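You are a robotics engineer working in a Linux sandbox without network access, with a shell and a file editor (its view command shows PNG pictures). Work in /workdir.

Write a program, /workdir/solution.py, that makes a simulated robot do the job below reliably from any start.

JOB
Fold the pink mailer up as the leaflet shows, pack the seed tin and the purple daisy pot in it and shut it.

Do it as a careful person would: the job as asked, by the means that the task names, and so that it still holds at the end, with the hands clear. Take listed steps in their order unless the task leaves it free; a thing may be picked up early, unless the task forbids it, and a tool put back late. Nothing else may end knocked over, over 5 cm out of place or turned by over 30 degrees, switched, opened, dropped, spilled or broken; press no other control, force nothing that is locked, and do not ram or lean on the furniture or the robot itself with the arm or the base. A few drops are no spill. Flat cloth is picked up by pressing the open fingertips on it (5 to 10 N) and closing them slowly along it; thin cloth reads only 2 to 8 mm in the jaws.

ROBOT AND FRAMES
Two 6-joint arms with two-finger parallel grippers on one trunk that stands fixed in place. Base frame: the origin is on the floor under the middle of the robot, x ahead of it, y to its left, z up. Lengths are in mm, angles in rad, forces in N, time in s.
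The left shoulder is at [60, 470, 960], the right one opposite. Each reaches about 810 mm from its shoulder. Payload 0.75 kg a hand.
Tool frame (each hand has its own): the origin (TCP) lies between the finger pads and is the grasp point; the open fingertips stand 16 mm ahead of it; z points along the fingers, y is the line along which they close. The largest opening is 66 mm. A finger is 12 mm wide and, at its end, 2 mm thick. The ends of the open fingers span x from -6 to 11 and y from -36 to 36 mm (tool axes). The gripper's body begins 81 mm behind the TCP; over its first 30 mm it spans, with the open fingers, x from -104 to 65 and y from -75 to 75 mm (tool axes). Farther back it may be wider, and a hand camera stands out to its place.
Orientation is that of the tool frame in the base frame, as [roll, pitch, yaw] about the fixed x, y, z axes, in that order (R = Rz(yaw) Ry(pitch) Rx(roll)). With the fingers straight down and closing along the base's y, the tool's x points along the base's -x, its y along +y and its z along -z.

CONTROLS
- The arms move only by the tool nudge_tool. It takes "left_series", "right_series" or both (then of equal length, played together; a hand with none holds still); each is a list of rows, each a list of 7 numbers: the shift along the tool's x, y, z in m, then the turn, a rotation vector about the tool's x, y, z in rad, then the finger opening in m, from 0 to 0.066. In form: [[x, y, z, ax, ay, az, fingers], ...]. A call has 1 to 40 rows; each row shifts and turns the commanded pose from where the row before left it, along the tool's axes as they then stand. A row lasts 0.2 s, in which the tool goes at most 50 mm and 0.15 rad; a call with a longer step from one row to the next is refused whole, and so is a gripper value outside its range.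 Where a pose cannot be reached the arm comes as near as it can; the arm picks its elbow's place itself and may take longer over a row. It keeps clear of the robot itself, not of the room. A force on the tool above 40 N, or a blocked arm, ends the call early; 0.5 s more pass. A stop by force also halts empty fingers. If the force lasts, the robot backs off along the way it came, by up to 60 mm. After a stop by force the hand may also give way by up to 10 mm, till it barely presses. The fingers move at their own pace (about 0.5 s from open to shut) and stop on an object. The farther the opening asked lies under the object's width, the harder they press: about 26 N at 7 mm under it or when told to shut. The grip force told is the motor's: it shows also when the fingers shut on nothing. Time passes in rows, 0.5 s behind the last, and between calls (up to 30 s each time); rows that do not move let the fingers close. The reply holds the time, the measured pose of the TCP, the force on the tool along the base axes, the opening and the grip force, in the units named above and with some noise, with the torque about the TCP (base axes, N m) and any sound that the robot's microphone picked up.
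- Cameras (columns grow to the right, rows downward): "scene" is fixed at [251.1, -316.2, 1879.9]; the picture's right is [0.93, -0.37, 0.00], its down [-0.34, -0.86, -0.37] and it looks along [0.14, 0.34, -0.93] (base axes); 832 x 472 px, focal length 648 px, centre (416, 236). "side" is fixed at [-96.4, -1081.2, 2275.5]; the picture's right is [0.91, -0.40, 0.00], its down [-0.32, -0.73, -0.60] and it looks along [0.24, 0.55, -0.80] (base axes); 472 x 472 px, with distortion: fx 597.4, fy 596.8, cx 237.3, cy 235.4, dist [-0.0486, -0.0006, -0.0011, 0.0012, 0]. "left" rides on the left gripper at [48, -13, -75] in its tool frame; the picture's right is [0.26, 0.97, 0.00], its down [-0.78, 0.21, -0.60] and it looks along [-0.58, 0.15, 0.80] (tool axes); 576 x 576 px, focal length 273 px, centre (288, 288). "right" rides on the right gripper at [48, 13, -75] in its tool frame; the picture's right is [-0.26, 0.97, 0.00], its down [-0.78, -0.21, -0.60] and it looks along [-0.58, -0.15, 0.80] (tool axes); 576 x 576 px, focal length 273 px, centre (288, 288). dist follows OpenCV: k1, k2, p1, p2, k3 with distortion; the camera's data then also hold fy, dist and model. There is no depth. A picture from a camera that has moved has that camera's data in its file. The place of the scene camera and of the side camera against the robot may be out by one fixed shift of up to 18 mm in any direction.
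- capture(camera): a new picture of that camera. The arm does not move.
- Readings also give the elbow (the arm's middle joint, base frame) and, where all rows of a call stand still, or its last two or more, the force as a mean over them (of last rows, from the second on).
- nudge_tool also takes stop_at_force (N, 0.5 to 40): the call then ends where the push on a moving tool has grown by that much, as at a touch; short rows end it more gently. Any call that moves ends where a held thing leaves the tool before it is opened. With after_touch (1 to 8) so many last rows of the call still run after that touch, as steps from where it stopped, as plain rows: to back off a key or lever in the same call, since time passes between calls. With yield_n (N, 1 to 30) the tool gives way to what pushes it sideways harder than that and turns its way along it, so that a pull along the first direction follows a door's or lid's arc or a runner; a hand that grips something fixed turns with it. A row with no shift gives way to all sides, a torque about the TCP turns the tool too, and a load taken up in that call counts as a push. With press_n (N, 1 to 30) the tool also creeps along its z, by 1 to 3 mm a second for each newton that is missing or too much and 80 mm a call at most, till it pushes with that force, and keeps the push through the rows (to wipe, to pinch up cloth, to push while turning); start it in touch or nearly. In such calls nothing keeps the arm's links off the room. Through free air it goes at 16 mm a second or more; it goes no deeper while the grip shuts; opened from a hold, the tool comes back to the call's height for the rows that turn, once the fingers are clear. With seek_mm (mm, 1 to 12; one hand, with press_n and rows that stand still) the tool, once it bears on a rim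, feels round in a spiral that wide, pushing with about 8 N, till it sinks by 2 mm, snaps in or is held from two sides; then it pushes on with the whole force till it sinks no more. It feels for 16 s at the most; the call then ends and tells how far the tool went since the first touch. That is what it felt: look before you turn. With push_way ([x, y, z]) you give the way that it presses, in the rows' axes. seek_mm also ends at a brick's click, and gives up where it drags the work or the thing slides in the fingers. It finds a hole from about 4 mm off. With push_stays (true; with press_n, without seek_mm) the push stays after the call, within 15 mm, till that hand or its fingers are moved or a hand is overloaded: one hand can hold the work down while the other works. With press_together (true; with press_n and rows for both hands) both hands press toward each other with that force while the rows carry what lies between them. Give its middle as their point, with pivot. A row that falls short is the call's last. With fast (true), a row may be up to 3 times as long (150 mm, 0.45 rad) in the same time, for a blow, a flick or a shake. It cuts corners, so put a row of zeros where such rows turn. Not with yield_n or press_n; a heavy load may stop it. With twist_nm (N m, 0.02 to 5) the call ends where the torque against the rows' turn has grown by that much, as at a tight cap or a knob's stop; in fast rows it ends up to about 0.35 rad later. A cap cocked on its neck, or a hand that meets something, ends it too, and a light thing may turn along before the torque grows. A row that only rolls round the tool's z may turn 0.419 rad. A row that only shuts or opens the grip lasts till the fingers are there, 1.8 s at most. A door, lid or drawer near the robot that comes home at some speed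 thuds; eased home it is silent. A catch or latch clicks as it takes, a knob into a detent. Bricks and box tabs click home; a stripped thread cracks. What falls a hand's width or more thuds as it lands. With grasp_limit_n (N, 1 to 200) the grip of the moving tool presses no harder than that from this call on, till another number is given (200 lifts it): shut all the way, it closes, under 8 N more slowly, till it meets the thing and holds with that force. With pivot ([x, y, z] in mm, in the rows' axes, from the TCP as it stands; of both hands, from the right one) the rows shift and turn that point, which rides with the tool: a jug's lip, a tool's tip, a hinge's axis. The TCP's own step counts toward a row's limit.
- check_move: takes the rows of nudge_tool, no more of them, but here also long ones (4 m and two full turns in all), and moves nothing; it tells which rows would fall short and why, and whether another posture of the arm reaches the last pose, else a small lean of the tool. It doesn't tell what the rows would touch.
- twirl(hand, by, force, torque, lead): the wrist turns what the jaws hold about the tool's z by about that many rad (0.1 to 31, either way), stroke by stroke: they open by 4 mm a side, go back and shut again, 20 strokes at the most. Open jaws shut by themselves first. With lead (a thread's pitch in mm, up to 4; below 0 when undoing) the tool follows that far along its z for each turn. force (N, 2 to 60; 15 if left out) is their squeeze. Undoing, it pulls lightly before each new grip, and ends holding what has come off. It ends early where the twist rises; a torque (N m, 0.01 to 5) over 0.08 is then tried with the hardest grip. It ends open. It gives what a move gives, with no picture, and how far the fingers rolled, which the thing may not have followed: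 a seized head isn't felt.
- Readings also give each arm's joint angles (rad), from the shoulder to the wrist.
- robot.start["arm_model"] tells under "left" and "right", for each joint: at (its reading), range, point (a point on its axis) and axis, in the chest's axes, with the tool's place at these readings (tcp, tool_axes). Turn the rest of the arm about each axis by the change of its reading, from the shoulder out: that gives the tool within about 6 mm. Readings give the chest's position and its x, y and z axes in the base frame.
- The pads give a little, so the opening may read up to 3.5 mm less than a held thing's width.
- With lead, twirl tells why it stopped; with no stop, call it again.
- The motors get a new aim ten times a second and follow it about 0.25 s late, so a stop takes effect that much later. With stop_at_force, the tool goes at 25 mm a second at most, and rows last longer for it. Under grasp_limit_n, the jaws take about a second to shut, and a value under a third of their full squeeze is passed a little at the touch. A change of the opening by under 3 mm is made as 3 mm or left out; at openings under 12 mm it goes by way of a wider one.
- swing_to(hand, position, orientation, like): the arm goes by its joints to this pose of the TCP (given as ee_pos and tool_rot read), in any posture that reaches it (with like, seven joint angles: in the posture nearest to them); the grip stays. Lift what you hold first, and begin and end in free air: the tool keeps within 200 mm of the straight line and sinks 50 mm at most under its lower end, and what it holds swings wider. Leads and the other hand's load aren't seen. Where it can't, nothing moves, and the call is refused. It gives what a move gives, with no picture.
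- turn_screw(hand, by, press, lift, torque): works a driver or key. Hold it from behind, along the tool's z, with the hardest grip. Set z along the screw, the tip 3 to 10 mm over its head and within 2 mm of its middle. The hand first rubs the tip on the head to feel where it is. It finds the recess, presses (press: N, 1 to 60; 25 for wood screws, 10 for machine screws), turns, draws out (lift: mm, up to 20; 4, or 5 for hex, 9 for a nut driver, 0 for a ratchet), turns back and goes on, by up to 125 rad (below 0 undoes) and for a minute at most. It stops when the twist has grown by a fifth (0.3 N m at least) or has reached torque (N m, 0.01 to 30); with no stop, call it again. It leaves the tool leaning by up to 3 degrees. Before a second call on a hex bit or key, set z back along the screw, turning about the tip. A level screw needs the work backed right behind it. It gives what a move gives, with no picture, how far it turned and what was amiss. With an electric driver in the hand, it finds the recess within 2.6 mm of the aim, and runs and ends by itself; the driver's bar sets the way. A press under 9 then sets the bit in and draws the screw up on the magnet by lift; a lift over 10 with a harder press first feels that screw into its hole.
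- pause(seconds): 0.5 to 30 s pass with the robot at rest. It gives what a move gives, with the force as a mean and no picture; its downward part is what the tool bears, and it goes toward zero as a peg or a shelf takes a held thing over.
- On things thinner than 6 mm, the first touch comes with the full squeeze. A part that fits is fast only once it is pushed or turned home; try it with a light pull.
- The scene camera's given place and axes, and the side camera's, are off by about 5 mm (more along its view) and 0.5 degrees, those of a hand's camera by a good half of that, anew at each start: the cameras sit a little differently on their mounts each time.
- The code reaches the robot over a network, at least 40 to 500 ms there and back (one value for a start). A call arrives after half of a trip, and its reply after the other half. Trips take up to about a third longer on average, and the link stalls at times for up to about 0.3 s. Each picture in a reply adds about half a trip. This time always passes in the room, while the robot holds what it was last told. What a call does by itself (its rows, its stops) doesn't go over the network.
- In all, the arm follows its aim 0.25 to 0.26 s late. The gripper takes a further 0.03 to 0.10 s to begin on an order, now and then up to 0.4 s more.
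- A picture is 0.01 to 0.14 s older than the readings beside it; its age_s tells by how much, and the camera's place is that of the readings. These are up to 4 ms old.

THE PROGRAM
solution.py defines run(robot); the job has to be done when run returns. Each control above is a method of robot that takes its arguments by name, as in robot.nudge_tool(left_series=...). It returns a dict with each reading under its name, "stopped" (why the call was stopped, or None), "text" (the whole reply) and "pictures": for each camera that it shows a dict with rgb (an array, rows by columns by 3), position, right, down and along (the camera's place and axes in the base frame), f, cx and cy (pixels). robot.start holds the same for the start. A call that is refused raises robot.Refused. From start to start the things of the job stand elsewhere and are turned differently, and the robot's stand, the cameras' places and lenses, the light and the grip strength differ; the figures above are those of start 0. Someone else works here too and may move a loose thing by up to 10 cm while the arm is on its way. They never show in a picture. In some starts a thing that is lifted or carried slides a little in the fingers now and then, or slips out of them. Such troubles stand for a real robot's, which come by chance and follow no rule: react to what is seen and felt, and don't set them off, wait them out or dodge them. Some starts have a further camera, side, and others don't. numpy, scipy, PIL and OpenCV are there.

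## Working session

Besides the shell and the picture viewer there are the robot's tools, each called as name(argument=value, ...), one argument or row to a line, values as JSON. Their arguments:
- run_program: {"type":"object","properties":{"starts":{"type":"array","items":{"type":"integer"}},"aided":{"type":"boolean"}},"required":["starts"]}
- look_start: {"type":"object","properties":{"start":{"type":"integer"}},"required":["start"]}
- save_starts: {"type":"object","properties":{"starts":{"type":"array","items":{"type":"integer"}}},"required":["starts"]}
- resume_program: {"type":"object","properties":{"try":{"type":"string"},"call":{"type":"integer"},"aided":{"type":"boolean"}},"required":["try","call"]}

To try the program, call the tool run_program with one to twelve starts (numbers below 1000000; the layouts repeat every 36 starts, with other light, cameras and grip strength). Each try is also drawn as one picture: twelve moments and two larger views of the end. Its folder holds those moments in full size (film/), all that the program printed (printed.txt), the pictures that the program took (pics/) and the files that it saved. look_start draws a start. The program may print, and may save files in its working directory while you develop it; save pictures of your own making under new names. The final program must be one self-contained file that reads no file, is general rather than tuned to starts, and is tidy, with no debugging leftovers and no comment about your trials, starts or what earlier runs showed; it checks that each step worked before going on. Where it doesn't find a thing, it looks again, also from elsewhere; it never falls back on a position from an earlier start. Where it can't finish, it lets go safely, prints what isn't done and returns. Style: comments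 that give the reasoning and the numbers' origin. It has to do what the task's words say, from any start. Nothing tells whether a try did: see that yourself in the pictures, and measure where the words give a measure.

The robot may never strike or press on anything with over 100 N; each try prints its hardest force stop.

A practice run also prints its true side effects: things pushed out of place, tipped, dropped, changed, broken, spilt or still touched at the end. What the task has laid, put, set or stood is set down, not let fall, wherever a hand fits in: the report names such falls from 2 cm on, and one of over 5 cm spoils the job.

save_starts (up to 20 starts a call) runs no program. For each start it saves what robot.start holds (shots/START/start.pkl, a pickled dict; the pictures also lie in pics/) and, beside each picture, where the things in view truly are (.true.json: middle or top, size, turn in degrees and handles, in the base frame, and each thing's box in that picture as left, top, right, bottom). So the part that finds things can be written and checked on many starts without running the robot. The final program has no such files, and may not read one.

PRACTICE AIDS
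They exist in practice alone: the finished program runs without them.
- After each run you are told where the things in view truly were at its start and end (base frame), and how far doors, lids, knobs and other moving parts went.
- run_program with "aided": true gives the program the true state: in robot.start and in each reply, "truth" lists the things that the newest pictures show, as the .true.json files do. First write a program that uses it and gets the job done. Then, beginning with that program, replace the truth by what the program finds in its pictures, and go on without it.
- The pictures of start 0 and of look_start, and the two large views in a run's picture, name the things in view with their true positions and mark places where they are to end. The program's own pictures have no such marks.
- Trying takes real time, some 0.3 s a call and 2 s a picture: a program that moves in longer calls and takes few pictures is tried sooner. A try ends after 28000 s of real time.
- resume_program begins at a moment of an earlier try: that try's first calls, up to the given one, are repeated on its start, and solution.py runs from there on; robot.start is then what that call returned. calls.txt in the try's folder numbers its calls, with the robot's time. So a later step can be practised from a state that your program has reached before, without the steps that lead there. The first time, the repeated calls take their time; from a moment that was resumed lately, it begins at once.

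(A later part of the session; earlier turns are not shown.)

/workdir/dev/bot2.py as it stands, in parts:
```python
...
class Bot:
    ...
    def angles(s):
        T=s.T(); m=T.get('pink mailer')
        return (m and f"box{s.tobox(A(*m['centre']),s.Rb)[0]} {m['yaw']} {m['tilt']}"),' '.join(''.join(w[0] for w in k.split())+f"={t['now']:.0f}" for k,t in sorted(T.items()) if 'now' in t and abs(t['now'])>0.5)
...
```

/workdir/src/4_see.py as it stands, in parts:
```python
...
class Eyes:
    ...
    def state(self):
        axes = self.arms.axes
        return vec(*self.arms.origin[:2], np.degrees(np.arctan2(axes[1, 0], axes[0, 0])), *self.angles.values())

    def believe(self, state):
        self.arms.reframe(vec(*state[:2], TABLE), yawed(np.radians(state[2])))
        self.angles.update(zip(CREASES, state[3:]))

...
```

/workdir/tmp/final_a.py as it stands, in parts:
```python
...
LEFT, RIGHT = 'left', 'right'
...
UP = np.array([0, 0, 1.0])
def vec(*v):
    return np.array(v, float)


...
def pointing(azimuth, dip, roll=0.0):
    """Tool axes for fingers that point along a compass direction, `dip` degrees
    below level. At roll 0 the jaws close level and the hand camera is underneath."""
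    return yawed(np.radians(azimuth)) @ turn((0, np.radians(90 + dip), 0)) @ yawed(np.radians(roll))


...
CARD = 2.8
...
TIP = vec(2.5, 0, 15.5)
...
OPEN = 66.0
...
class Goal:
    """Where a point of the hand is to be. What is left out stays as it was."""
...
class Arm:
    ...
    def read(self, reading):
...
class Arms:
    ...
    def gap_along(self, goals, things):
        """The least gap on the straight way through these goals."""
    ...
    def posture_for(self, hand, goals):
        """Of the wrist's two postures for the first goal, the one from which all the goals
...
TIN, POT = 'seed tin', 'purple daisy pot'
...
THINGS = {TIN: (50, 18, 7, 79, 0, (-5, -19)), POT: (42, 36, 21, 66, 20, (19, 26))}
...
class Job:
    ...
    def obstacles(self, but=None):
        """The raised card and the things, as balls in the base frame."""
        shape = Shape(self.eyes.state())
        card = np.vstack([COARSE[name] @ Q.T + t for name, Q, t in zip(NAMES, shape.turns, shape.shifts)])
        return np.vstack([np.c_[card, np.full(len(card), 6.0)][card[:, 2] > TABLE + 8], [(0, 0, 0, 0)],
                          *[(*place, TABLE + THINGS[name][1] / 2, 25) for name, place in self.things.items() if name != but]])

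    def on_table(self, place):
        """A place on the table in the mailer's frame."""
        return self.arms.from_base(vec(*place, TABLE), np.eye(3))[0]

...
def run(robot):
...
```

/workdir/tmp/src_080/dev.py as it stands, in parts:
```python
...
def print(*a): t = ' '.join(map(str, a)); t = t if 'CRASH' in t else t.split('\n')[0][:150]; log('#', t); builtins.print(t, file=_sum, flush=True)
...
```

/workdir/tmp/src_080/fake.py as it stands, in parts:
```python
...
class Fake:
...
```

```bash
cd /workdir && sed -n 296,520p src/5_job.py
```

```text
                    break
            else:
                raise Trouble('the hand does not meet the blank')
            eyes.touches.append((hand, arms.arm[hand].q))
            self.release(hand)
        eyes.calibrate()
        before = eyes.state()
        self.look()
        if np.linalg.norm((eyes.state() - before)[:3]) < 15:
            self.done.add('survey')

    def in_the_way(self, places, margin=0):
        """Whether things at these places would meet the hands or the blank on its way."""
        u, v = np.moveaxis(places - WORK_PLACE, -1, 0)
        blocked = u < np.interp(v, [-310, -235, -120, -50], [125, 166, 166, 213]) - margin
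        for state in np.linspace(self.eyes.state()[:3], (*FLAT_PLACE, 0), 8) if self.angles['back'] < 15 else ():
            rim = RIM[::3] @ yawed(np.radians(state[2])).T + vec(*state[:2], 0)
            blocked |= cdist(places.reshape(-1, 2), rim[:, :2]).min(1).reshape(blocked.shape) < 42 - margin
        return blocked

    def spare_reach(self, name, places):
        """How much farther out the right hand could take this thing at the dip it is packed at."""
        return 588 + 216 * cos(THINGS[name][3]) - np.linalg.norm(places - shoulder(RIGHT)[:2], axis=-1)

    def parked(self, name):
        return not self.in_the_way(self.things[name], 7) and self.spare_reach(name, self.things[name]) > 0

    def hover(self, name, holds, way_for, least_gap):
        """Brings the right hand over a thing, clear of everything. Each hold is a dip, a roll, the best
        heading and the least. Returns the way, of which `way_for` gives what follows the grasp."""
        _, height, low = THINGS[name][:3]
        point, things, options = self.on_table(self.things[name]) + low * UP, self.obstacles(name), []
        for rank, (dip, roll, best, least) in enumerate(holds):
            for heading in range(least, 150, 10):
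                axes, usual = (pointing(h - self.eyes.state()[2], dip, roll) for h in (heading, best))
                way = [Goal(point + (height + 35) * UP, axes, TIP, OPEN), Goal(point, axes), *way_for(point, usual)]
                gap = self.arms.gap_along(way[:4], things)
                options += [(5 * rank + abs(heading - best) / 10 - min(gap, 15), way)] * int(gap > least_gap)
        for _, way in sorted(options, key=lambda option: option[0]):
            try:
                self.travel(RIGHT, way[0], way[1:])
                return way
            except Trouble:
                continue
        raise NoGrasp(f'the hand cannot get at the {name}')

    def pick(self, name, holds, way_for, least_gap=3):
        """Takes a thing up, after a last look at it from close by. Returns the way on."""
        _, height, low = THINGS[name][:3]
        for _ in range(4):
            way = self.hover(name, holds, way_for, least_gap)
            self.settle(RIGHT)
            self.locate(name)
            point = self.on_table(self.things[name]) + low * UP
            if np.linalg.norm(point - way[1].point) < 10 and np.linalg.norm(self.arms.tip(RIGHT) - way[0].point) < 10:
                self.move({RIGHT: Goal(point + (height - low + 8) * UP)}, free=True)
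                self.settle(RIGHT)
                self.grasp(name, point)
                return way[2:]
        raise Trouble(f'the {name} does not stay where it was seen')

    def grasp(self, name, point):
        self.move({RIGHT: Goal(point)}, step=8)
        self.move({RIGHT: Goal(width=20)}, rest=5, grasp_limit_n=12)
        self.check_held(name)
        self.load = (name, [])

    def carry(self, name, way):
        for goal in way:
            self.load[1].append(Goal(self.arms.aimed_tip(RIGHT), self.arms.aim(RIGHT)[1]))
            self.move({RIGHT: goal}, free=True)
            self.check_held(name)

    def check_held(self, name):
        if not -7 < self.arms.arm[RIGHT].opening - THINGS[name][0] < 3:
            raise Trouble(f'the {name} is not in the jaws')

    def set_down(self, name, point, way_off):
        """Lowers the held thing till it stands, and lets go."""
        self.settle(RIGHT)
        self.move({RIGHT: Goal(point + 7 * UP)}, step=12)
        self.move({RIGHT: Goal(point - 4 * UP)}, step=3)
        self.check_held(name)
        self.load = None
        self.move({RIGHT: Goal(width=self.arms.arm[RIGHT].opening + 8)}, rest=3, grasp_limit_n=200)
        self.move({RIGHT: Goal(point + way_off)}, step=12)

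    def park(self, name, least_gap=3):
        """Moves a thing to a free spot beyond the right side wall."""
        self.let_go()
        self.locate(name)
        place, others = self.things[name], [place for other, place in self.things.items() if other != name]
        # The pot is taken at a flatter dip, so it can stand farther out than the tin.
        wish = (555, -260) if name == TIN else (645, -280)
        room = self.eyes.room(self.things.values())
        beside = np.roll(room, -15, axis=1)         # the hand is wide, and the leaflet stands to the left
        cost = (np.linalg.norm(MAP - wish, axis=2) + 5 * np.maximum(0, 45 - room) + 4 * np.maximum(0, 35 - beside)
                + sum(np.maximum(0, 90 - np.linalg.norm(MAP - other, axis=2)) ** 2 / 3 for other in others)
                + 1000 * self.in_the_way(MAP) + 3000 * ((self.spare_reach(name, MAP) < 15) | (room < 28)))
        spot = MAP[np.unravel_index(cost.argmin(), cost.shape)]
        end = self.on_table(spot) + THINGS[name][2] * UP

        def way_for(point, axes):
            by_others = [np.linalg.norm(point - self.on_table(other)) + np.linalg.norm(spot - other) for other in others]
            lift = (48 if min(by_others, default=np.inf) < np.linalg.norm(end - point) + 110 else 18) * UP
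            return [Goal(point + lift), Goal(end + lift, axes), Goal(end)]

        # The camera housing is turned away from the platform or from the leaflet, whichever is nearer.
        # At the flat dips it stands over the fingers, and the hand gets in beside the raised lid;
        # their headings keep the wrist from passing its straight posture.
        dip = THINGS[name][3] - 14 * (self.spare_reach(name, place) < 0)
        holds = [(dip, 0 if place[0] < 380 else 180, 10, -50), (56, 0, 70, 60), (46, 0, 70, 50)]
        if name == POT:
            holds.append((38, 0, 70, 10))
        way = self.pick(name, holds, way_for, least_gap)
        self.carry(name, way[:-1])
        self.set_down(name, end, 65 * UP)
        self.things[name] = spot
        self.locate(name)

    def ways_to_stand(self, place, heading):
        """Ways to stand up the pot that lies here, the best first. Fingers that point toward its foot, halfway
        between its axis and the plumb line, do it by a half turn of the wrist. Where the arm or the room
        does not allow these, steep fingers first turn the pot on the table to a heading that does."""
        collar, things = self.on_table(place) + 21 * UP, self.obstacles(POT)

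        def feasible(axes, spin, rise):
            point = collar + 8 * axes[:, 2]
            turning = [Goal(point + 20 * UP, turn(np.radians(t * spin)) @ axes) for t in np.linspace(0, 1, 5)]
            way = [Goal(point - 55 * axes[:, 2], axes, TIP, OPEN), Goal(point), *turning, Goal(point + rise * UP)]
            with suppress(Trouble):
                self.arms.posture_for(RIGHT, way)
                if self.arms.gap_along(way, things) > 3:
                    yield way

        def tipping(foot):
            for roll, angle in product((0, 180), (180, -180, 165, -165)):
                axes = pointing(foot, 51.5, roll)
                yield from feasible(axes, angle * axes[:, 2], 8)

        foot = heading - self.eyes.state()[2]
        yield from tipping(foot)
        good = [h for h in range(-90, 150, 15) if all(any(tipping(h + doubt)) for doubt in (-8, 8))]
        for share, wish in product((1, 0.6, 0.3), sorted(good, key=lambda h: cos(h - foot), reverse=True)):
            for lean, dip, roll in product((0, -15, 15), (90, 70, 110), (0, 180)):
                axes = turn(np.radians(lean) * vec(cos(foot), sin(foot), 0)) @ pointing(foot, dip, roll)
                yield from feasible(axes, share * ((wish - foot + 180) % 360 - 180) * UP, 0)

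    def stand_pot_up(self, place, heading):
        for way in self.ways_to_stand(place, heading):
            with suppress(Trouble):
                self.travel(RIGHT, way[0], way[1:])
                break
        else:
            raise NoGrasp(f'the hand cannot get at the fallen {POT}')
        self.settle(RIGHT)
        self.grasp(POT, way[1].point)
        self.carry(POT, way[2:-1])
        self.set_down(POT, way[-1].point, -80 * way[0].axes[:, 2])

    def packed(self, name):
        return self.side_stands(LEFT) and self.eyes.in_box(self.things[name])

    def clear_the_way(self):
        """Someone may have put a thing into the way. One that the lid hangs over has to wait."""
        for name in self.things if self.place is not None else ():
            if not self.parked(name):
                with suppress(NoGrasp):
                    self.park(name)

    def put_in_place(self, strictness):
        """The hands only reach all round the mailer within about 8 mm, 14 mm and 3.5 degrees of its place."""
        allowed = self.leeway / strictness * vec(8, 14, 3.5)
        for _ in range(3):
            if self.place is None or (abs(self.eyes.state()[:3] - (*self.place, 0)) < allowed).all():
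                return
            if all(self.angles[hand + ' outer'] < 10 or self.side_stands(hand) for hand in SIDE):
                self.slide()
            else:
                self.hold_front(RIGHT, self.place)

    def flat_spot(self, hand):
        """Where and how the fingertips press on the flat card: on side wall, ear or wing, whichever first keeps
        the hand off the platform. At a dip under 55 degrees the pads would not touch, and the fingers' shells have no grip."""
        choice = [(30, 125), (85, 105), (178, 100)] if self.angles['back'] < 15 else [(-10, 138)]
        spots = [sided(hand, u, v, 5) for u, v in choice]
        return (next((spot for spot in spots if (self.arms.origin + self.arms.axes @ spot)[0] > 320), spots[-1]),
                self.arms.axes.T @ sided_axes(hand, -82, 55))

    def slide(self):
        """Drags the mailer to its place and squares it, by the fingertips of both hands pressed on it far apart."""
        self.let_go()
        arms, state, ways = self.arms, self.eyes.state()[:3], {}
        for hand in SIDE:
            spot, *how = on_ridge(hand, -5, 14, 30) if self.side_stands(hand) else (*self.flat_spot(hand), 14, HEEL, 0)
            self.bear_down(hand, 'slide', spot, *how)
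            path = [self.on_table((x, y)) + arms.axes.T @ yawed(np.radians(heading)) @ spot
                    for x, y, heading in np.linspace(state, (*self.place, 0), 6)]
            # The table holds back with about half of the press, and the soft joints would trail by that.
            drags = [6 * step / max(np.linalg.norm(step), 2) - 14 * UP for step in np.diff(path, axis=0)]
            ways[hand] = [Goal(push=drags[0]), *[Goal(point, push=drag) for point, drag in zip(path[1:], drags)]]
        self.move(ways, step=8)
        for _ in range(3):
            if max(np.linalg.norm(arms.miss(hand)[:2]) for hand in SIDE) > 3:
                self.move({hand: Goal(push=arms.exerted(hand) * (1, 1, 0) - 14 * UP) for hand in SIDE})
        self.move({hand: Goal((*arms.tip(hand)[:2], arms.aimed_tip(hand)[2]), push=-14 * UP) for hand in SIDE})
        for hand in SIDE:
            self.release(hand)
        arms.reframe(vec(*self.place, TABLE), np.eye(3))
        self.look(moved=25)

    # ------------------------------------------------------------ front and back wall

    def prise(self, hand, crease, out, length, angle):
        """Lifts a flap off the table. A fingertip slides along the table into its cut edge and
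        presses on it toward the crease; the pad's friction then carries the edge up its arc."""
        depth = min(15, length * sin(max(angle, 0)))
        axes = pointing(np.degrees(np.arctan2(-out[1], -out[0])), 80, -90)

        def edge(a, force):
            along = cos(a) * out + sin(a) * UP
            return Goal(crease + length * along + depth * axes[:, 2], push=-force * along)

        arc = [edge(angle + a, 8 if depth < 8 else 5) for a in (3, 6, 12, 18, 26, 34, 42, 50, 58, 66, 74) if angle + a < 78]
        start = edge(angle, 0).point
```

```bash
cd /workdir && cat src/fake.py && cat src/all.sh && cat src/mk.sh && cat tmp/chk.py
```

```text
"""dry run: checks reach and paths only"""
import pickle,sys,os,json,glob
D='/workdir/tmp/dry'+os.environ.get('D',''); os.makedirs(D,exist_ok=True); os.chdir(D); exec(open('/workdir/solution.py').read())
SAVE=False; RESUME=None; AIDED_LOOK=AIDED_THINGS=True; N=int(sys.argv[1])
class Fake:
    class Refused(Exception): pass
    def __init__(s,n):
        s.start=pickle.load(open(f'/workdir/shots/{n}/start.pkl','rb')); s.start['truth']=[t for f in glob.glob(f'/workdir/shots/{n}/pics/*.true.json') for t in json.load(open(f))['things'] if 'mailer' not in t['name']]
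        s.r=dict(s.start); del s.r['truth']; s.r['text']=''; s.r['stopped']=None; s.n=0; s.rows=0
    def put(s,h,w):
        a=S.job.arms.arm[h]; q=a.aim-a.offset; p,R=forward(h,q); f=sys._getframe(); names=[]
        while f: names.append(f.f_code.co_name); f=f.f_back
        if w<1: w=2. if 'pinch' in names else 5. if 'squeeze' in names else 9. if 'fold_side' in names else w
        if w==20 and ('park' in names or 'pack' in names): w=49. if 'tin' in S.what else 40.
        s.r.update({h+'_ee_pos':p,h+'_tool_rot':Rotation.from_matrix(R).as_euler('xyz'),h+'_joint angles':np.insert(q,2,0),h+'_width':w})
    def swing_to(s,**k): return dict(s.r)
    def nudge_tool(s,**k):
        s.n+=1; s.rows+=max(len(k.get(h+'_series',[])) for h in SIDE)
        for h in SIDE:
            for r in k.get(h+'_series',[]): assert np.linalg.norm(r[:3])<=.05 and np.linalg.norm(r[3:6])<=.15 and 0<=r[6]<=.0660001,r
            if h+'_series' in k: s.put(h,r[6]*1000)
        return dict(s.r)
    def capture(s,camera): return dict(s.r,pictures=s.start['pictures'])
    def pause(s,**k): return dict(s.r)
Eyes.view=lambda s,c:None; Eyes.sight=lambda s,h:log('sight',h)
def find_blank(s):
    c0,a=pickle.load(open('/workdir/tmp/poses.pkl','rb'))[N]; s.believe(np.r_[c0,np.degrees(a),np.zeros(len(CREASES))]); return True
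Eyes.find_blank=find_blank
def finish(s): s.bare=pickle.load(open('/workdir/tmp/rooms.pkl','rb'))[N]
Eyes.finish_survey=finish; Eyes.calibrate=lambda s:None
_ex=Arms.exerted; Arms.exerted=lambda s,h:_ex(s,h) if 'survey' in S.job.done else vec(0,0,-20)
_row=Arm.command_for
def row(s,q,*a):
    if abs(q-s.aim).max()>.3: print('JUMP',s.hand,S.n,s.aim,q)
    return _row(s,q,*a)
Arm.command_for=row; Arm.learn=lambda *a:None
V={'__name__':'v'}; exec(open('/workdir/dev/viz.py').read(),V); _play2=Arms.play
SW=[]
def play2(s,tracks,free=False,*a,**k):
    hit={}
    for h,t in tracks.items():
        Q=np.array([q for q,_,_ in t]); tr=sys._getframe(1).f_code.co_name=='travel'; Q=Q[-1:] if tr else Q; m=np.minimum(Q-JOINT_RANGE[:,0],JOINT_RANGE[:,1]-Q).min(0)
        if os.environ.get('LIM') and (abs(Q[:,4]).min()<.3 or m.min()<.12): print('LIM',S.n+1,sys._getframe(2).f_code.co_name,h,'q5 %.2f'%abs(Q[:,4]).min(),'j%d %.2f'%(m.argmin()+1,m.min()))
    if RIGHT in tracks and not any(w in S.what for w in ('find','aside','pack')):
        for q,w,_ in tracks[RIGHT]: SW.append((S.what,free,*forward(RIGHT,q),w))
    for h in (tracks if len(sys.argv)>2 and re.search(os.environ.get('WHAT',''),S.what) else ()):
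        for q,w,_ in tracks[h][::2]:
            hands={o:(*s.aim(o),s.arm[o].width) for o in SIDE}; hands[h]=(*s.from_base(*forward(h,q)),w)
            for c in V['contacts'](dict(ang=S.job.angles,hands=hands,frame=(s.axes,s.origin)),float(os.environ.get('NEAR',1))):
                n,d=c.rsplit(' ',1)
                if (free and n[0]==h[0] and 'floor' not in n) or '-r.' in n or 'platform' in n or 'table' in n or re.search(os.environ.get('ALSO','zzz'),n): hit[n]=min(hit.get(n,99),int(d))
    hit={k:v for k,v in hit.items() if v<8}
    if hit: print('PATH',S.n+1,sys._getframe(2).f_code.co_name,hit)
    return _play2(s,tracks,free,*a,**k)
Arms.play=play2
_slide=Job.slide
def slide(s):
    if not hasattr(s,'at'): s.at=f'{s.things[TIN]} {s.things[POT]} {np.linalg.norm(s.things[TIN]-s.things[POT]):.0f}'
    _slide(s)
Job.slide=slide
if os.environ.get('OFF'):
    OFF=vec(*eval(os.environ['OFF'])); _sl=Job.slide
    def slide2(s):
        _sl(s); st=s.eyes.state(); st[:3]+=OFF; s.eyes.believe(st); s.done.add(tuple(s.place))
    Job.slide=slide2; Job.put_in_place=lambda s,k:s.place is None or tuple(s.place) in s.done or s.slide()
f=Fake(N); run(f); builtins.print(N,'dry',f.n,round(f.rows*.2+f.n*.7),[l.strip()[:170] for l in open('sum.txt') if not l.startswith('c') and not l.startswith('PATH')][:4],getattr(S.job,'at',''))
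if os.environ.get('SWEEP'):
    pickle.dump(SW,open('/workdir/tmp/sweep.pkl','wb'))
export OMP_NUM_THREADS=1 OPENBLAS_NUM_THREADS=1; cd /workdir
(for n in $(seq 0 2 35); do D=a python3 src/fake.py $n $1; grep PATH tmp/drya/sum.txt; done > tmp/d0.txt 2>&1 &  for n in $(seq 1 2 35); do D=b python3 src/fake.py $n $1;  grep PATH tmp/dryb/sum.txt; done > tmp/d1.txt 2>&1; wait); cat tmp/d0.txt tmp/d1.txt | sed 's/.JUMP[^,]*]\x27//' | cut -c1-200
# sh src/mk.sh 'python settings'  -> dev solution ; sh src/mk.sh final -> clean solution
cd /workdir; cat src/1_kin.py src/2_model.py src/3_arm.py src/4_see.py src/5_job.py > solution.py
if [ "$1" != final ]; then cat src/dev.py >> solution.py; [ -f src/exp.py ] && cat src/exp.py >> solution.py; printf '%s\n' "$1" >> solution.py; fi
python3 -m py_compile solution.py
import sys,glob
for d in sorted(glob.glob(f'/workdir/runs/{sys.argv[1]}_start*')):
    L=open(d+'/printed.txt').read().strip().split('\n'); print(d.split('/')[-1], ' | '.join(l[:130] for l in L))
```

```bash
cd /workdir && sh src/mk.sh '' && for off in '(13,-4,0)' '(13,-14,0)' '(12,-22,0)' '(12,-22,-5)' '(12,-22,5)'; do echo $off; OFF=$off OMP_NUM_THREADS=1 timeout 200 python3 src/fake.py 0 2>&1 | tail -3 | cut -c1-300; done; ls runs/081_start1008*; sed -n 1,166p src/dev.py
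```

```text
(13,-4,0)
0 dry 413 1073 ['ALL DONE'] [ 560. -160.] [ 640. -160.] 80
(13,-14,0)
0 dry 414 1074 ['ALL DONE'] [ 560. -160.] [ 640. -160.] 80
(12,-22,0)
0 dry 189 528 ['trying again to fold the front wall: the left arm cannot reach that pose', 'trying again to fold the front wall: the left arm cannot reach that pose', 'trying again to fold the front wall: the left arm cannot reach that pose', 'trying again to fold the front wall: the left arm cannot
(12,-22,-5)
0 dry 126 335 ['trying again to bend the front wall: the left arm would run into its end stops', 'trying again to bend the front wall: the left arm would run into its end stops', 'trying again to bend the front wall: the left arm would run into its end stops', 'trying again to bend the front wall: t
(12,-22,5)
0 dry 156 406 ['trying again to fold the front wall: the left arm would run into its end stops', 'trying again to fold the front wall: the left arm would run into its end stops', 'trying again to fold the front wall: the left arm would run into its end stops', 'trying again to fold the front wall: t
calls.txt
film
film.png
pics
printed.txt
solution.py


# ================= development wrapper =================
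import pickle, builtins, os, sys, time, traceback, copy
np.set_printoptions(precision=1, suppress=True, linewidth=220)
AIDED_LOOK = True; AIDED_THINGS = True; SAVE = True; RESUME = None; STOP_AFTER = None; CHUNK = 0; BOTH = False
_out = open('out.txt', 'w'); _sum = open('sum.txt', 'w')
def log(*a): builtins.print(*a, file=_out, flush=True)
def print(*a): t = ' '.join(map(str, a)); t = t if 'CRASH' in t else t.split('\n')[0][:150]; log('#', t); builtins.print(t, file=_sum, flush=True)
TN = {'front wall': 'front', 'back wall': 'back', 'lid': 'lid', 'tuck flap': 'tuck'}
for _s in SIDE:
    TN.update({_s + ' outer wall': _s + ' outer', _s + ' wall top': _s + ' top', _s + ' inner wall': _s + ' inner',
               _s + ' front ear': _s + ' front ear', _s + ' back ear': _s + ' back ear', _s + ' lid wing': _s + ' wing'})
def short(k): return ''.join(w[0] for w in k.split()).upper() if ' ' in k else k
class Spy:
    def __init__(s, robot):
        s.robot = robot; s.start = robot.start; s.Refused = robot.Refused; s.n = 0; s.ang = dict.fromkeys(CREASES, 0.0); s.things = {}; s.trace = []; s.pose = None; s.stale = []; s.job = None; s.what = ''; s.note(robot.start)
    def note(s, r):
        T = r.get('truth')
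        if not T: return
        P = {'front wall': (-54, 0), 'back wall': (54, 0), 'left outer wall': (0, 83.4), 'right outer wall': (0, -83.4)}; a = []; b = []; yaw = s.pose[2] if s.pose is not None else 0
        for t in T:
            k = t['name'].replace('pink mailer ', ''); s.things[k] = t
            if k in TN: s.ang[TN[k]] = t['now']
            if k == 'pink mailer': a.append((0, 0)); b.append(t['centre'][:2]); yaw = t['yaw'] + 90
            if k in P: a.append(P[k]); b.append(t['pivot'][:2])
        if a:
            a = np.array(a, float); b = np.array(b); da = a - a.mean(0); db = b - b.mean(0)
            ang = np.arctan2((da[:, 0] * db[:, 1] - da[:, 1] * db[:, 0]).sum(), (da * db).sum()) if len(a) > 2 else np.radians(yaw)
            s.pose = vec(*(b.mean(0) - yawed(ang)[:2, :2] @ a.mean(0)), np.degrees(ang))
        seen = {TN[t['name'][12:]]: t for t in T if t['name'][12:] in TN}; s.stale = [k for k in s.ang if k not in seen]
        for wall, kids in (('back', ('lid', 'left back ear', 'right back ear')), ('front', ('left front ear', 'right front ear')), ('left outer', ('left top',)), ('right outer', ('right top',))):
            for k in kids:
                if wall in s.stale and k in seen and s.pose is not None:
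                    Rb = yawed(np.radians(s.pose[2])); X = Rb.T @ (vec(*seen[k]['pivot']) - vec(*s.pose[:2], 741.4))
                    out = np.cross(vec(0, 0, 1), vec(*PANELS[wall][2], 0)); a = np.degrees(np.arctan2(X[2], (X - vec(*PANELS[wall][1], 0)) @ out))
                    if 'ear' in k:
                        ax = Rb.T @ vec(*seen[k]['axis']); ax = ax * np.sign(ax[2] if abs(ax[2]) > .1 else (ax @ out) * (X - vec(*PANELS[wall][1], 0)) @ out); a = np.degrees(np.arctan2(ax[2], ax @ out))
                    s.ang[wall] = a; s.stale.remove(wall)
    gauge = (np.eye(2), np.zeros(2), 0.)
    def g(s, p): return s.gauge[0] @ vec(*p[:2]) + s.gauge[1]
    def state(s): return None if s.pose is None else vec(*s.g(s.pose), s.pose[2] + s.gauge[2], *s.ang.values())
    def __getattr__(s, name):
        def f(**k):
            r = getattr(s.robot, name)(**k); s.n += 1; s.note(r)
            for l in r.get('text', '').split('\n'):
                if any(w in l for w in ('short', 'sound', 'heard', 'left the tool', 'stopped')): print('   >>', s.n, l[:160])
                elif re.sub(r'[-\d.]+', '', l)[:60] not in SEEN: SEEN.add(re.sub(r'[-\d.]+', '', l)[:60]); s.n > 3 and 'tru' not in l[:12] and log('   TEXT', s.n, l[:200])
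            return r
        return f
    def show(s, tag, hands):
        A = s.job.arms; o = f'{s.n} {tag}'
        for h in [h for h in SIDE if h in hands or (BOTH and s.job.holding[h])]:
            a = A.arm[h]; o += f" |{h[0]} {np.round(A.tip(h)).astype(int)} e{np.round(A.miss(h)).astype(int)} F{np.round(A.axes.T @ a.force).astype(int)}" + (f' w{a.opening:.1f}' if .5 < a.opening < 65 else '')
        box = None
        if s.pose is not None:
            box = (vec(*s.g(s.pose), 741.4), s.pose[2] + s.gauge[2], s.things.get('pink mailer', {}).get('tilt', 0)); d = A.axes.T @ (box[0] - A.origin); y = box[1] - s.job.eyes.state()[2]
            if max(abs(d[:2]).max(), abs(y) * 1.5, box[2]) > 1.5: o += f' box({d[0]:.0f},{d[1]:.0f},{y:.0f},t{box[2]})'
        ang = s.ang if s.pose is not None else s.job.angles
        if not hasattr(s.job, 'shown'): s.job.shown = dict.fromkeys(CREASES, 0)
        ch = {k: round(v) for k, v in ang.items() if abs(v - s.job.shown[k]) >= 1.5}; s.job.shown.update(ch)
        log(re.sub(r'\[ +', '[', re.sub(' +', ' ', o)), *[f'{short(k)}={v}' for k, v in ch.items()])
        s.trace.append(dict(n=s.n, tag=tag, ang=dict(ang), box=box, frame=(A.axes, A.origin), hands={h: (*A.pose(h), A.arm[h].opening) for h in SIDE}, q={h: A.arm[h].aim for h in SIDE}))
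S = None; SEEN = set()
_play = Arms.play
def play(self, tracks, free=False, rest=0, **k):
    f = sys._getframe(1); names = []
    while f and f.f_code.co_name != 'until': names.append(f.f_code.co_name); f = f.f_back
    tag = '.'.join([n for n in names if n not in ('move', '<lambda>', 'play')][:2][::-1])
    n = len(next(iter(tracks.values())))
    try:
        if CHUNK and not free and n > CHUNK:
            for i in range(0, n, CHUNK):
                r = _play(self, {h: t[i:i + CHUNK] for h, t in tracks.items()}, free, rest * (i + CHUNK >= n), **k)
                if i + CHUNK < n: S.show(tag + '~', tracks)
            return r
        return _play(self, tracks, free, rest, **k)
    finally:
        for h in tracks:
            if abs(tracks[h][-1][0] - self.arm[h].offset - self.arm[h].q).max() > .15: print('   BRANCH', S.n, tag, tracks[h][-1][0] - self.arm[h].offset, self.arm[h].q)
        if not (tag.endswith('settle') or tag.startswith('stand_by')): S.show(tag, tracks)
Arms.play = play
_shoot = Eyes.shoot
def shoot(self, camera):
    p = _shoot(self, camera); S.shots[camera] = p; return p
Eyes.shoot = shoot
def dump(kind, eyes, views, **more):
    if SAVE:
        pics = {c: dict(f=S.shots[c]['f'], cx=S.shots[c]['cx'], cy=S.shots[c]['cy'], png=cv2.imencode('.png', np.asarray(S.shots[c]['rgb']))[1], axes=v[0], place=v[1], slack=v[2]) for c, v in views.items()}
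        pickle.dump(dict(kind=kind, what=S.what, n=S.n, pics=pics, truth=S.state(), stale=S.stale, things={k: dict(S.things[k], centre=[*S.g(S.things[k]['centre']), S.things[k]['centre'][2]]) for k in THINGS if k in S.things}, gauge=S.gauge,
                         hands={h: (*a.pose(), a.opening, a.q + a.offset) for h, a in eyes.arms.arm.items()}, **more), open(f'look{S.n:04d}.pkl', 'wb'))
_sight = Eyes.sight
def sight(self, hand):
    ok = _sight(self, hand); S.views = {}
    if ok: v = self.sightings[-1][4]; dump('sight', self, {hand: (v.axes, v.place, v.slack)}, after=self.state(), sighting=self.sightings[-1][:4])
    log(S.n, 'SIGHT', hand, ok, self.state()[:3], np.degrees(self.arms.arm[hand].offset)); return ok
Eyes.sight = sight
_view = Eyes.view
def view(self, camera):
    v = _view(self, camera); S.views[camera] = (v.axes, v.place, v.slack); return v
Eyes.view = view
_look = getattr(Eyes, 'look', None)
def look(self, hands, unsure, moved):
    before = self.state(); S.views = {}; t0 = time.process_time(); ok = False
    try:
        if AIDED_LOOK:
            for c in ['scene', *SIDE]: self.view(c)
            t = S.state()
            if t is not None: self.believe(t)
            ok = True
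        else: ok = _look(self, hands, unsure, moved)
    finally:
        dump('look', self, S.views, before=before, after=self.state(), free=hands, unsure=unsure, moved=moved)
        t, e = S.state(), self.state()
        o = f'{S.n} LOOK {e[:3]} ' + ' '.join(f'{short(k)}={self.angles[k]:.0f}' for k in (unsure if len(unsure) < 8 else CREASES))
        if t is not None and not AIDED_LOOK:
            o += f' | err {(e - t)[:3]} ' + ' '.join(f'{short(k)}{d:+.0f}' + '?' * (k in S.stale) for k, d in zip(CREASES, (e - t)[3:]) if abs(d) > 2.5) + f' {time.process_time() - t0:.1f}s'
        log(o, '' if ok else 'FAILED')
        if not ok or (t is not None and 'survey' in S.job.done and (abs(e - t) > np.r_[4, 4, 2, [99 if k in S.stale else 15 for k in CREASES]]).any()): print('   L', re.sub(r'LOOK.*\|', '', o), '' if ok else 'FAILED')
    return ok
Eyes.look = look
_thing = getattr(Eyes, 'find_thing', None)
def find_thing(self, name, views=None):
    if views is not None:
        p = _thing(self, name, views) if not AIDED_THINGS else None
        if p is not None and np.linalg.norm(p - S.job.things[name]) > 12: print('   MOVED', S.n, name, S.job.things[name], p, *([S.g(S.things[name]['centre'])] if name in S.things else []))
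        return p
    S.views = {}; p = None
    try:
        if AIDED_THINGS:
            for c in ['scene', RIGHT]: self.view(c)
            p = S.g(S.things[name]['centre']) if S.pose is not None or name not in S.job.things else S.job.things[name]
        else: p = _thing(self, name)
    finally:
        dump('thing', self, S.views, name=name, after=self.state()); log(S.n, 'THING', name, p, *(['err', p - S.g(S.things[name]['centre'])] if name in S.things and p is not None else []))
    return p
Eyes.find_thing = find_thing
def run(robot):
    global S
    S = Spy(robot); S.shots = {}; S.views = {}; job = S.job = Job(S); skip = None
    if RESUME:
        d = pickle.load(open('/workdir/runs/' + RESUME + '.pkl', 'rb')); S.n = d['n']; skip = d['what']
        for h in SIDE: job.arms.arm[h].__dict__.update(d['arm'][h])
        job.arms.reframe(*d['frame']); job.angles.update(d['eyes'].pop('angles')); job.eyes.__dict__.update(d['eyes']); job.holding.update(d['holding']); job.things = type('D', (dict,), {'__missing__': lambda s, k: vec(0, 0)})(d['things']); job.done.update(d['done'])
        S.ang.update({k: d['ang'][k] for k in S.stale}); S.things = {**d['sthings'], **S.things}; S.gauge = d['gauge']
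    try:
        for i, part in enumerate(job.plan()):
            if skip:
                if part[0] == skip: skip = None
                continue
            S.what = part[0]; log('--', part[0]); t0 = time.process_time(); job.until(*part)
            t = S.state() if S.state() is not None else job.eyes.state()
            print(f'c{S.n}', part[0], *([np.round(t[:3]).astype(int)] + [f'{short(k)}={a:.0f}' for k, a in zip(CREASES, t[3:]) if abs(a - getattr(job, 'told', {}).get(k, 0)) > 3])); job.told = dict(zip(CREASES, t[3:]))
            if part[0] == 'find the mailer' and S.pose is not None:
                print('   cal', *[np.degrees(a.offset) for a in job.arms.arm.values()], len(job.eyes.sightings), 'err', (job.eyes.state() - t)[:3])
                if S.pose is not None: e = job.eyes.state(); Q = yawed(np.radians(e[2] - S.pose[2]))[:2, :2]; S.gauge = (Q, e[:2] - Q @ S.pose[:2], e[2] - S.pose[2])
                if SAVE: pickle.dump(dict(bare=job.eyes.bare), open('map.pkl', 'wb'))
            pickle.dump(dict(n=S.n, what=part[0], arm={h: a.__dict__ for h, a in job.arms.arm.items()}, frame=(job.arms.origin, job.arms.axes), holding=job.holding, things=dict(job.things), done=job.done, ang=S.ang, sthings=S.things, gauge=S.gauge,
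                             eyes={k: v for k, v in job.eyes.__dict__.items() if k not in ('robot', 'arms', 'views', 'overview', 'sightings')}), open(f'c{S.n}.pkl', 'wb'))
            if part[0] == STOP_AFTER: break
        else: print('ALL DONE')
    except Unfinished as what:
        print('NOT DONE', what)
    except Exception:
        print('CRASH', traceback.format_exc()[-900:])
    pickle.dump(S.trace, open('trace.pkl', 'wb'))
```

```bash
cd /workdir && sed -n 130,398p src/3_arm.py
```

```text
    u toward the lid, v to the left, z up from the table."""

    def __init__(self, robot):
        self.robot = robot
        self.arm = {h: Arm(h, robot.start) for h in SIDE}
        self.axes, self.origin = np.eye(3), vec(0, 0, TABLE)
        self.clicks = 0
        self.obstacles = lambda: np.zeros((0, 4))

    def take(self, reply):
        for arm in self.arm.values():
            arm.read(reply)
        self.clicks += reply['text'].count('click')
        return reply

    def reframe(self, origin, axes):
        self.origin, self.axes = origin, axes

    def to_base(self, p, R):
        return self.origin + self.axes @ p, self.axes @ R

    def from_base(self, p, R):
        return self.axes.T @ (p - self.origin), self.axes.T @ R

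    def to_arm(self, hand, p, R):
        (Q, t), (p, R) = self.arm[hand].seat, self.to_base(p, R)
        return Q.T @ (p - t), Q.T @ R

    def pose(self, hand):
        return self.from_base(*self.arm[hand].pose())

    def aim(self, hand):
        return self.from_base(*seated(hand, self.arm[hand].aim, self.arm[hand].seat))

    def tip(self, hand):
        p, R = self.pose(hand)
        return p + R @ self.arm[hand].tip

    def aimed_tip(self, hand):
        p, R = self.aim(hand)
        return p + R @ self.arm[hand].tip

    def miss(self, hand):
        """How far the working point of the hand is from where it is meant to be."""
        return self.tip(hand) - self.aimed_tip(hand)

    def exerted(self, hand):
        """The force on the work: what was asked, and what the joints add by trailing their aim."""
        arm = self.arm[hand]
        p, R, points, axes = chain(hand, arm.aim)
        rates = np.cross(axes, p + R @ arm.tip - points) @ self.axes
        return self.axes.T @ arm.push - np.linalg.solve(rates.T @ (rates / STIFFNESS[:, None]) / 1000, self.miss(hand))

    def gap(self, tip, axes, things=None):
        """How far an open hand would be from all obstacles with its fingertips at this pose."""
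        p, R = self.to_base(tip - axes @ TIP, axes)
        things, X = self.obstacles() if things is None else things, OPEN_HAND[:, :3] @ R.T + p
        gaps = np.c_[cdist(X, things[:, :3]) - things[:, 3], np.maximum(X[:, 0] - PLATFORM[0], X[:, 2] - PLATFORM[1])]
        return (gaps - OPEN_HAND[:, 3:]).min()

    def gap_along(self, goals, things):
        """The least gap on the straight way through these goals."""
        gaps, axes = [], goals[0].axes
        for a, b in zip(goals, goals[1:]):
            before, axes = axes, axes if b.axes is None else b.axes
            for t in np.linspace(0, 1, int(np.linalg.norm(vec(*b.point) - a.point) / 30) + 2):
                point = (1 - t) * vec(*a.point) + t * vec(*b.point)
                gaps.append(self.gap(point, before @ turn(t * turn_of(before.T @ axes)), things))
        return min(gaps)

    def clearance(self, hand):
        p, R = self.pose(hand)
        return min(self.gap(p + R @ TIP, R), (p + R @ TIP)[2] - 20)

    def resync(self, hand):
        """Rows are steps from the commanded pose, which a stop resets to a pose that is only
        roughly known. Commanding the present pose outright makes it known again."""
        arm = self.arm[hand]
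        if not arm.sure:
            p, R = arm.commanded
            try:
                self.take(self.robot.swing_to(hand=hand, position=p.tolist(), like=np.insert(arm.q, 2, 0).tolist(),
                                              orientation=Rotation.from_matrix(R).as_euler('xyz').tolist()))
                arm.sure = True
            except self.robot.Refused:
                pass

    def stations(self, hand, goals):
        """TCP, axes, opening and push at the start and at each goal."""
        arm = self.arm[hand]
        out = [(*self.aim(hand), arm.width, self.axes.T @ arm.push)]
        for g in goals:
            p, R, width, push = out[-1]
            point = p + R @ (arm.tip if g.tip is None else g.tip) if g.point is None else vec(*g.point)
            arm.tip = arm.tip if g.tip is None else g.tip
            R = R if g.axes is None else g.axes
            out.append((point - R @ arm.tip, R, width if g.width is None else g.width,
                        push if g.push is None else vec(*g.push)))
        return out

    def move(self, goals, step=25.0, free=False, rest=0, **options):
        """Straight lines through the goals of one or both hands, `step` mm a row."""
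        goals = {h: g if isinstance(g, list) else [g] for h, g in goals.items()}
        count = max(map(len, goals.values()))
        ways = {h: self.stations(h, g + [Goal()] * (count - len(g))) for h, g in goals.items()}
        tracks = {h: [] for h in ways}
        for i in range(count):
            n = 1
            for way in ways.values():
                (p0, R0, _, f0), (p1, R1, _, f1) = way[i:i + 2]
                n = max(n, np.linalg.norm(p1 - p0) / step, np.linalg.norm(turn_of(R0.T @ R1)) / 0.1,
                        np.linalg.norm(f1 - f0) / 5)
            n = int(np.ceil(n - 1e-6))
            for h, way in ways.items():
                (p0, R0, w0, f0), (p1, R1, w1, f1) = way[i:i + 2]
                for t in np.arange(1, n + 1) / n:
                    near = tracks[h][-1][0] if tracks[h] else self.arm[h].aim
                    q = nearest_posture(h, *self.to_arm(h, p0 + t * (p1 - p0), R0 @ turn(t * turn_of(R0.T @ R1))), near)
                    if q is None or not in_range(q - self.arm[h].offset, 0.015):
                        raise Trouble(f'the {h} arm cannot reach that pose')
                    tracks[h].append((q, w0 + t * (w1 - w0), self.axes @ (f0 + t * (f1 - f0))))
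        return self.play(tracks, free, rest, **options)

    def posture_for(self, hand, goals):
        """Of the wrist's two postures for the first goal, the one from which all the goals
        are reached clear of the end stops; if both are, the nearer one."""
        arm, tip = self.arm[hand], self.arm[hand].tip
        poses = [self.to_arm(hand, p, R) for p, R, _, _ in self.stations(hand, goals)[1:]]
        arm.tip = tip
        options = []
        for first in postures(hand, *poses[0]):
            q, room = first, 0.25
            for pose in poses:
                q = nearest_posture(hand, *pose, q)
                if q is None:
                    raise Trouble(f'that is too far for the {hand} arm')
                room = min(room, (q - arm.offset - JOINT_RANGE[:, 0]).min(), (JOINT_RANGE[:, 1] - q + arm.offset).min())
            if room > 0.03:
                options.append((abs(first - arm.aim).sum() - 40 * room, first))
        if not options:
            raise Trouble(f'the {hand} arm would run into its end stops')
        return min(options, key=lambda o: o[0])[1]

    def route(self, hand, end):
        """A clear way to these joint angles. The wrist goes in straight lines while its own
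        joints turn evenly, which passes their straight posture without a whirl. Where the
        direct way is blocked, the wrist first draws back and comes in from a like place."""
        arm, s = self.arm[hand], SIDE[hand]
        other, things = arm_balls(OTHER[hand], self.arm[OTHER[hand]].aim), self.obstacles()

        def gaps(q):
            balls = arm_balls(hand, q)
            X, radius = balls[:, :3], balls[:, 3]
            return vec((X[:, 2] - TABLE - radius).min(),
                       (np.maximum(X[:, 0] - PLATFORM[0], X[:, 2] - PLATFORM[1]) - radius).min(),
                       (LEAFLET + 0.2 * (X[:, 2] - TABLE) - X[:, 0] - radius).min(),
                       *[(cdist(X, o[:, :3]) - o[:, 3] - radius[:, None]).min() for o in (other, things)])

        wanted = np.minimum(vec(20, 10, 10, 25, 20), np.minimum(gaps(arm.aim), gaps(end)) - 2)

        def leg(a, b):
            count = int(max(np.linalg.norm(b[:3] - a[:3]) / 25, abs(b[3:] - a[3:]).max() / 0.13)) + 1
            track = []
            for k in range(1, count + 1):
                at = a + (b - a) * k / count
                q = reach_to(hand, at[:3])
                if q is None or not in_range(np.r_[q, at[3:]] - arm.offset, 0.02) or (gaps(np.r_[q, at[3:]]) < wanted).any():
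                    return None
                track.append(np.r_[q, at[3:]])
            return track

        first, last = (np.r_[chain(hand, q)[2][3], q[3:]] for q in (arm.aim, end))
        detours = [vec(x, s * y, z, 0, 0, 0) for x, y, z in (
            (0, 0, 0), (0, 0, 60), (0, 70, 30), (-60, 0, 60), (0, 0, 130), (-40, 90, 100), (-110, 30, 120),
            (0, 170, 60), (-40, 30, 220), (-90, 200, 180))]
        outs = [(first + d, leg(first, first + d)) for d in detours]
        ins = [(last + d, leg(last + d, last)) for d in detours]
        pairs = [(a, b) for a in outs for b in ins if a[1] and b[1]]
        pairs.sort(key=lambda p: len(p[0][1]) + len(p[1][1]) + np.linalg.norm((p[0][0] - p[1][0])[:3]) / 25)
        for (a, out), (b, back) in pairs:
            across = leg(a, b)
            if across:
                return out + across + back
        raise Trouble(f'no clear way for the {hand} arm')

    def travel(self, hand, goal, then=()):
        """Through free air to a goal, arriving in a posture that suits the goals after it."""
        for last in (False, True):
            track = self.route(hand, self.posture_for(hand, [goal, *then]))
            width = self.stations(hand, [goal])[1][2]
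            try:
                return self.play({hand: [(q, width, np.zeros(3)) for q in track]}, True)
            except FellShort:
                if last:
                    raise
                self.resync(hand)

    def play(self, tracks, free=False, rest=0, **options):
        """Sends the tracks as rows. A call also ends where a panel slips from between the jaws,
        or at a jolt on a hand that only holds still. Both are harmless: the arms then go on."""
        before = {h: self.arm[h].q for h in tracks}
        todo = [{h: self.arm[h].command_for(*s) for h, s in zip(tracks, stations)} for stations in zip(*tracks.values())]
        todo += todo[-1:] * rest
        harmless, stops = ['left the tool', *[f'({h} hand)' for h in SIDE if h not in tracks]], 0
        while todo:
            series, done = self.rows_for(todo)
            reply = self.take(self.robot.nudge_tool(**series, **options))
            if not reply['stopped'] and 'approached as far' not in reply['text']:
                todo = todo[done[-1] + 1:]
            elif any(words in (reply['stopped'] or '') for words in harmless) and stops < 6:
                stops += 1 if 'left the tool' in reply['stopped'] else 3
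                row = re.search(r'row (\d+)', reply['stopped'])
                held = {h: (*arm.commanded, arm.width) for h, arm in self.arm.items()}
                todo = [{**held, **stage} for stage in todo[done[int(row[1]) - 1 if row else -1]:]]
                for h, arm in self.arm.items():
                    arm.commanded, arm.sure = todo[0][h][:2], False
                    self.resync(h)
                    if not arm.sure:
                        arm.commanded = arm.measured
            else:
                for h in SIDE if reply['stopped'] else tracks:
                    self.arm[h].start_from(self.arm[h].measured)
                    self.arm[h].sure = False
                raise Trouble(reply['stopped']) if reply['stopped'] else FellShort('an arm fell short of its pose')
        for h in tracks:
            arm = self.arm[h]
            if abs(arm.aim[3] - arm.offset[3] - arm.q[3]) > 0.6:
                # Passing its straight posture, the wrist has come out the other way round.
                arm.aim = nearest_posture(h, *forward(h, arm.aim), arm.q + arm.offset)
            elif free and np.linalg.norm(self.miss(h)) > 10:
                # No lag is this large: the robot has changed the commanded pose, or the hand has met something.
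                arm.sure = False
                self.resync(h)
                if np.linalg.norm(self.miss(h)) > 12:
                    arm.trim[:] = 0
                    raise Trouble(f'something holds up the {h} hand')
            elif free and arm.sure:
                arm.learn(before[h])
        return reply

    def rows_for(self, stages):
        """The rows of one call, and the stage that each belongs to. A call has at most 40
        rows, and none may shift the tool by over 50 mm or turn it by over 0.15 rad."""
        series, done = {h + '_series': [] for h in stages[0]}, []
        for i, stage in enumerate(stages):
            steps = {}
            for h, (p, R, width) in stage.items():
                p0, R0 = self.arm[h].commanded
                steps[h] = (R0.T @ (p - p0) / 1000, turn_of(R0.T @ R), float(width) / 1000)
            n = int(max(max(np.linalg.norm(d) / 0.048, np.linalg.norm(a) / 0.145) for d, a, _ in steps.values())) + 1
            if len(done) + n > 40:
                break
            done += [i] * n
            for h, (d, a, width) in steps.items():
                series[h + '_series'] += [[*(d @ turn(a * k / n) / n).tolist(), *(a / n).tolist(), width] for k in range(n)]
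                self.arm[h].commanded = stage[h][:2]
        return series, done

    def settle(self, *hands, within=0.8):
        """Takes out what is left of the lag; only for hands in free air."""
        for _ in range(3):
            off = [h for h in hands if np.linalg.norm(self.miss(h)) > within]
            if not off:
                break
            for h in off:
                arm = self.arm[h]
                error = arm.aim - arm.q - arm.offset
                arm.way = np.where(abs(error) > 0.0008, np.sign(error), arm.way)
            self.move({h: Goal() for h in off}, free=True)
```

```bash
cd /workdir && cat runs/081_start1008*/printed.txt; cat > tmp/packmap.py <<'EOF'
import sys,re
src=open('/workdir/src/fake.py').read().split("f=Fake(N); run(f)")[0]
exec(src)
STOP_AFTER='lean the lid back'
class Stop(Exception): pass
_pack=Job.pack
def pack(s,name):
    if name==TIN: raise Stop
Job.pack=pack
f=Fake(N); run(f)
job=S.job; print=builtins.print
print(job.eyes.state()[:3],{k:round(v) for k,v in job.angles.items()},job.things)
def feas(name,place,least=3):
    _, height, low, dip, heading, pl = THINGS[name]
    end, axes = vec(*pl, CARD + low), pointing(heading, dip, 180)
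    point=job.on_table(place)+low*UP; things=job.obstacles(name); best=-99; ok=-99
    for h in range(-50,150,10):
        ax=pointing(h-job.eyes.state()[2],dip,180)
        way=[Goal(point + (height + 35) * UP, ax, TIP, OPEN), Goal(point, ax),Goal(point + 46 * UP), Goal((point[0], min(point[1], -235), 46 + low)), Goal((-30, -225, 46 + low), axes),
                Goal((-30, -190, 80 + low)), Goal((-30, end[1], 80 + low)), Goal(end + (-8, 0, 76)), Goal(end)]
        g=job.arms.gap_along(way[:4],things); best=max(best,g)
        if g>ok and g>-12:
            try: job.arms.posture_for(RIGHT,way); ok=g
            except Trouble: pass
    return best,ok
for off in eval(sys.argv[2]):
  for lid in (-7,-3):
    st=job.eyes.state(); st[:3]=vec(391,20,0)+off; job.eyes.believe(st); job.angles['lid']=lid
    print('off',off,'lid',lid)
    job.things={TIN:vec(565,-121),POT:vec(639,-157)}
    for y in range(-100,-241,-20):
        print(y,' '.join('%4.0f/%-4.0f'%feas(TIN,vec(x,y)) for x in range(520,621,20)))
EOF
OMP_NUM_THREADS=1 python3 tmp/packmap.py 0 '[(0,0,0),(13,-4,0)]' 2>&1 | tail -42
```

```text
Not done: could not pack the seed tin, nor do what comes after it.
[391.  20.   0.] {'front': 90, 'back': 89, 'lid': -8, 'tuck': 0, 'left outer': 90, 'left top': 85, 'left inner': 94, 'left front ear': 90, 'left back ear': 90, 'left wing': -3, 'right outer': 0, 'right top': 0, 'right inner': 0, 'right front ear': 96, 'right back ear': 96, 'right wing': 0} {'seed tin': array([ 560., -160.]), 'purple daisy pot': array([ 640., -160.])}
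off (0, 0, 0) lid -7
-100   18/-99    35/-99    37/-8     22/-99    12/-99    12/-99 
-120   22/-10    38/3      38/9      23/13     12/-99    10/-99 
-140   26/-2     38/13     27/27     18/18     11/7       9/-99 
-160   36/10     30/23     34/34     34/34     19/19      8/-99 
-180   47/21     38/34     45/45     41/41     26/16     14/-3  
-200   59/31     52/41     52/52     47/40     36/14     26/-4  
-220   78/45     71/58     68/61     60/44     50/19     42/3   
-240   93/64     88/68     81/63     72/46     64/30     59/17  
off (0, 0, 0) lid -3
-100   21/-99    39/-99    37/-4     22/-99    12/-99    12/-99 
-120   26/-5     43/4      38/11     23/13     13/-99    10/-99 
-140   31/2      38/19     29/29     18/18     12/7       9/-99 
-160   37/13     30/28     40/40     34/34     19/19      8/-99 
-180   48/20     38/34     50/50     41/41     26/16     14/-3  
-200   59/36     54/46     53/53     47/40     36/14     26/-4  
-220   78/48     72/58     68/63     60/44     50/19     42/3   
-240   93/63     88/71     81/63     72/46     64/30     59/17  
off (13, -4, 0) lid -7
-100    4/-99    22/-99    37/-99    22/-99    12/-99    12/-99 
-120    8/-99    25/-5     38/0      23/9      13/-99    11/-99 
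-140   16/-99    27/1      26/20     18/18      8/7       9/-99 
-160   25/-0     30/11     25/25     29/29     19/19      8/-99 
-180   40/10     35/20     32/32     41/41     26/16     14/-3  
-200   55/26     50/35     46/46     47/40     36/14     26/-4  
-220   72/39     65/46     61/51     60/44     50/19     42/3   
-240   91/54     85/60     80/63     72/46     64/30     59/17  
off (13, -4, 0) lid -3
-100    8/-99    28/-99    37/-99    22/-99    12/-99    12/-99 
-120   14/-99    31/-0     38/2      23/12     13/-99    11/-99 
-140   18/-10    32/6      26/21     18/18     11/7       9/-99 
-160   29/2      30/15     26/26     31/31     19/19      8/-99 
-180   41/15     36/26     37/37     41/41     26/16     14/-3  
-200   58/25     50/35     46/46     47/40     36/14     26/-4  
-220   72/43     66/51     63/55     60/44     50/19     42/3   
-240   92/57     85/64     81/63     72/46     64/30     59/17  
```

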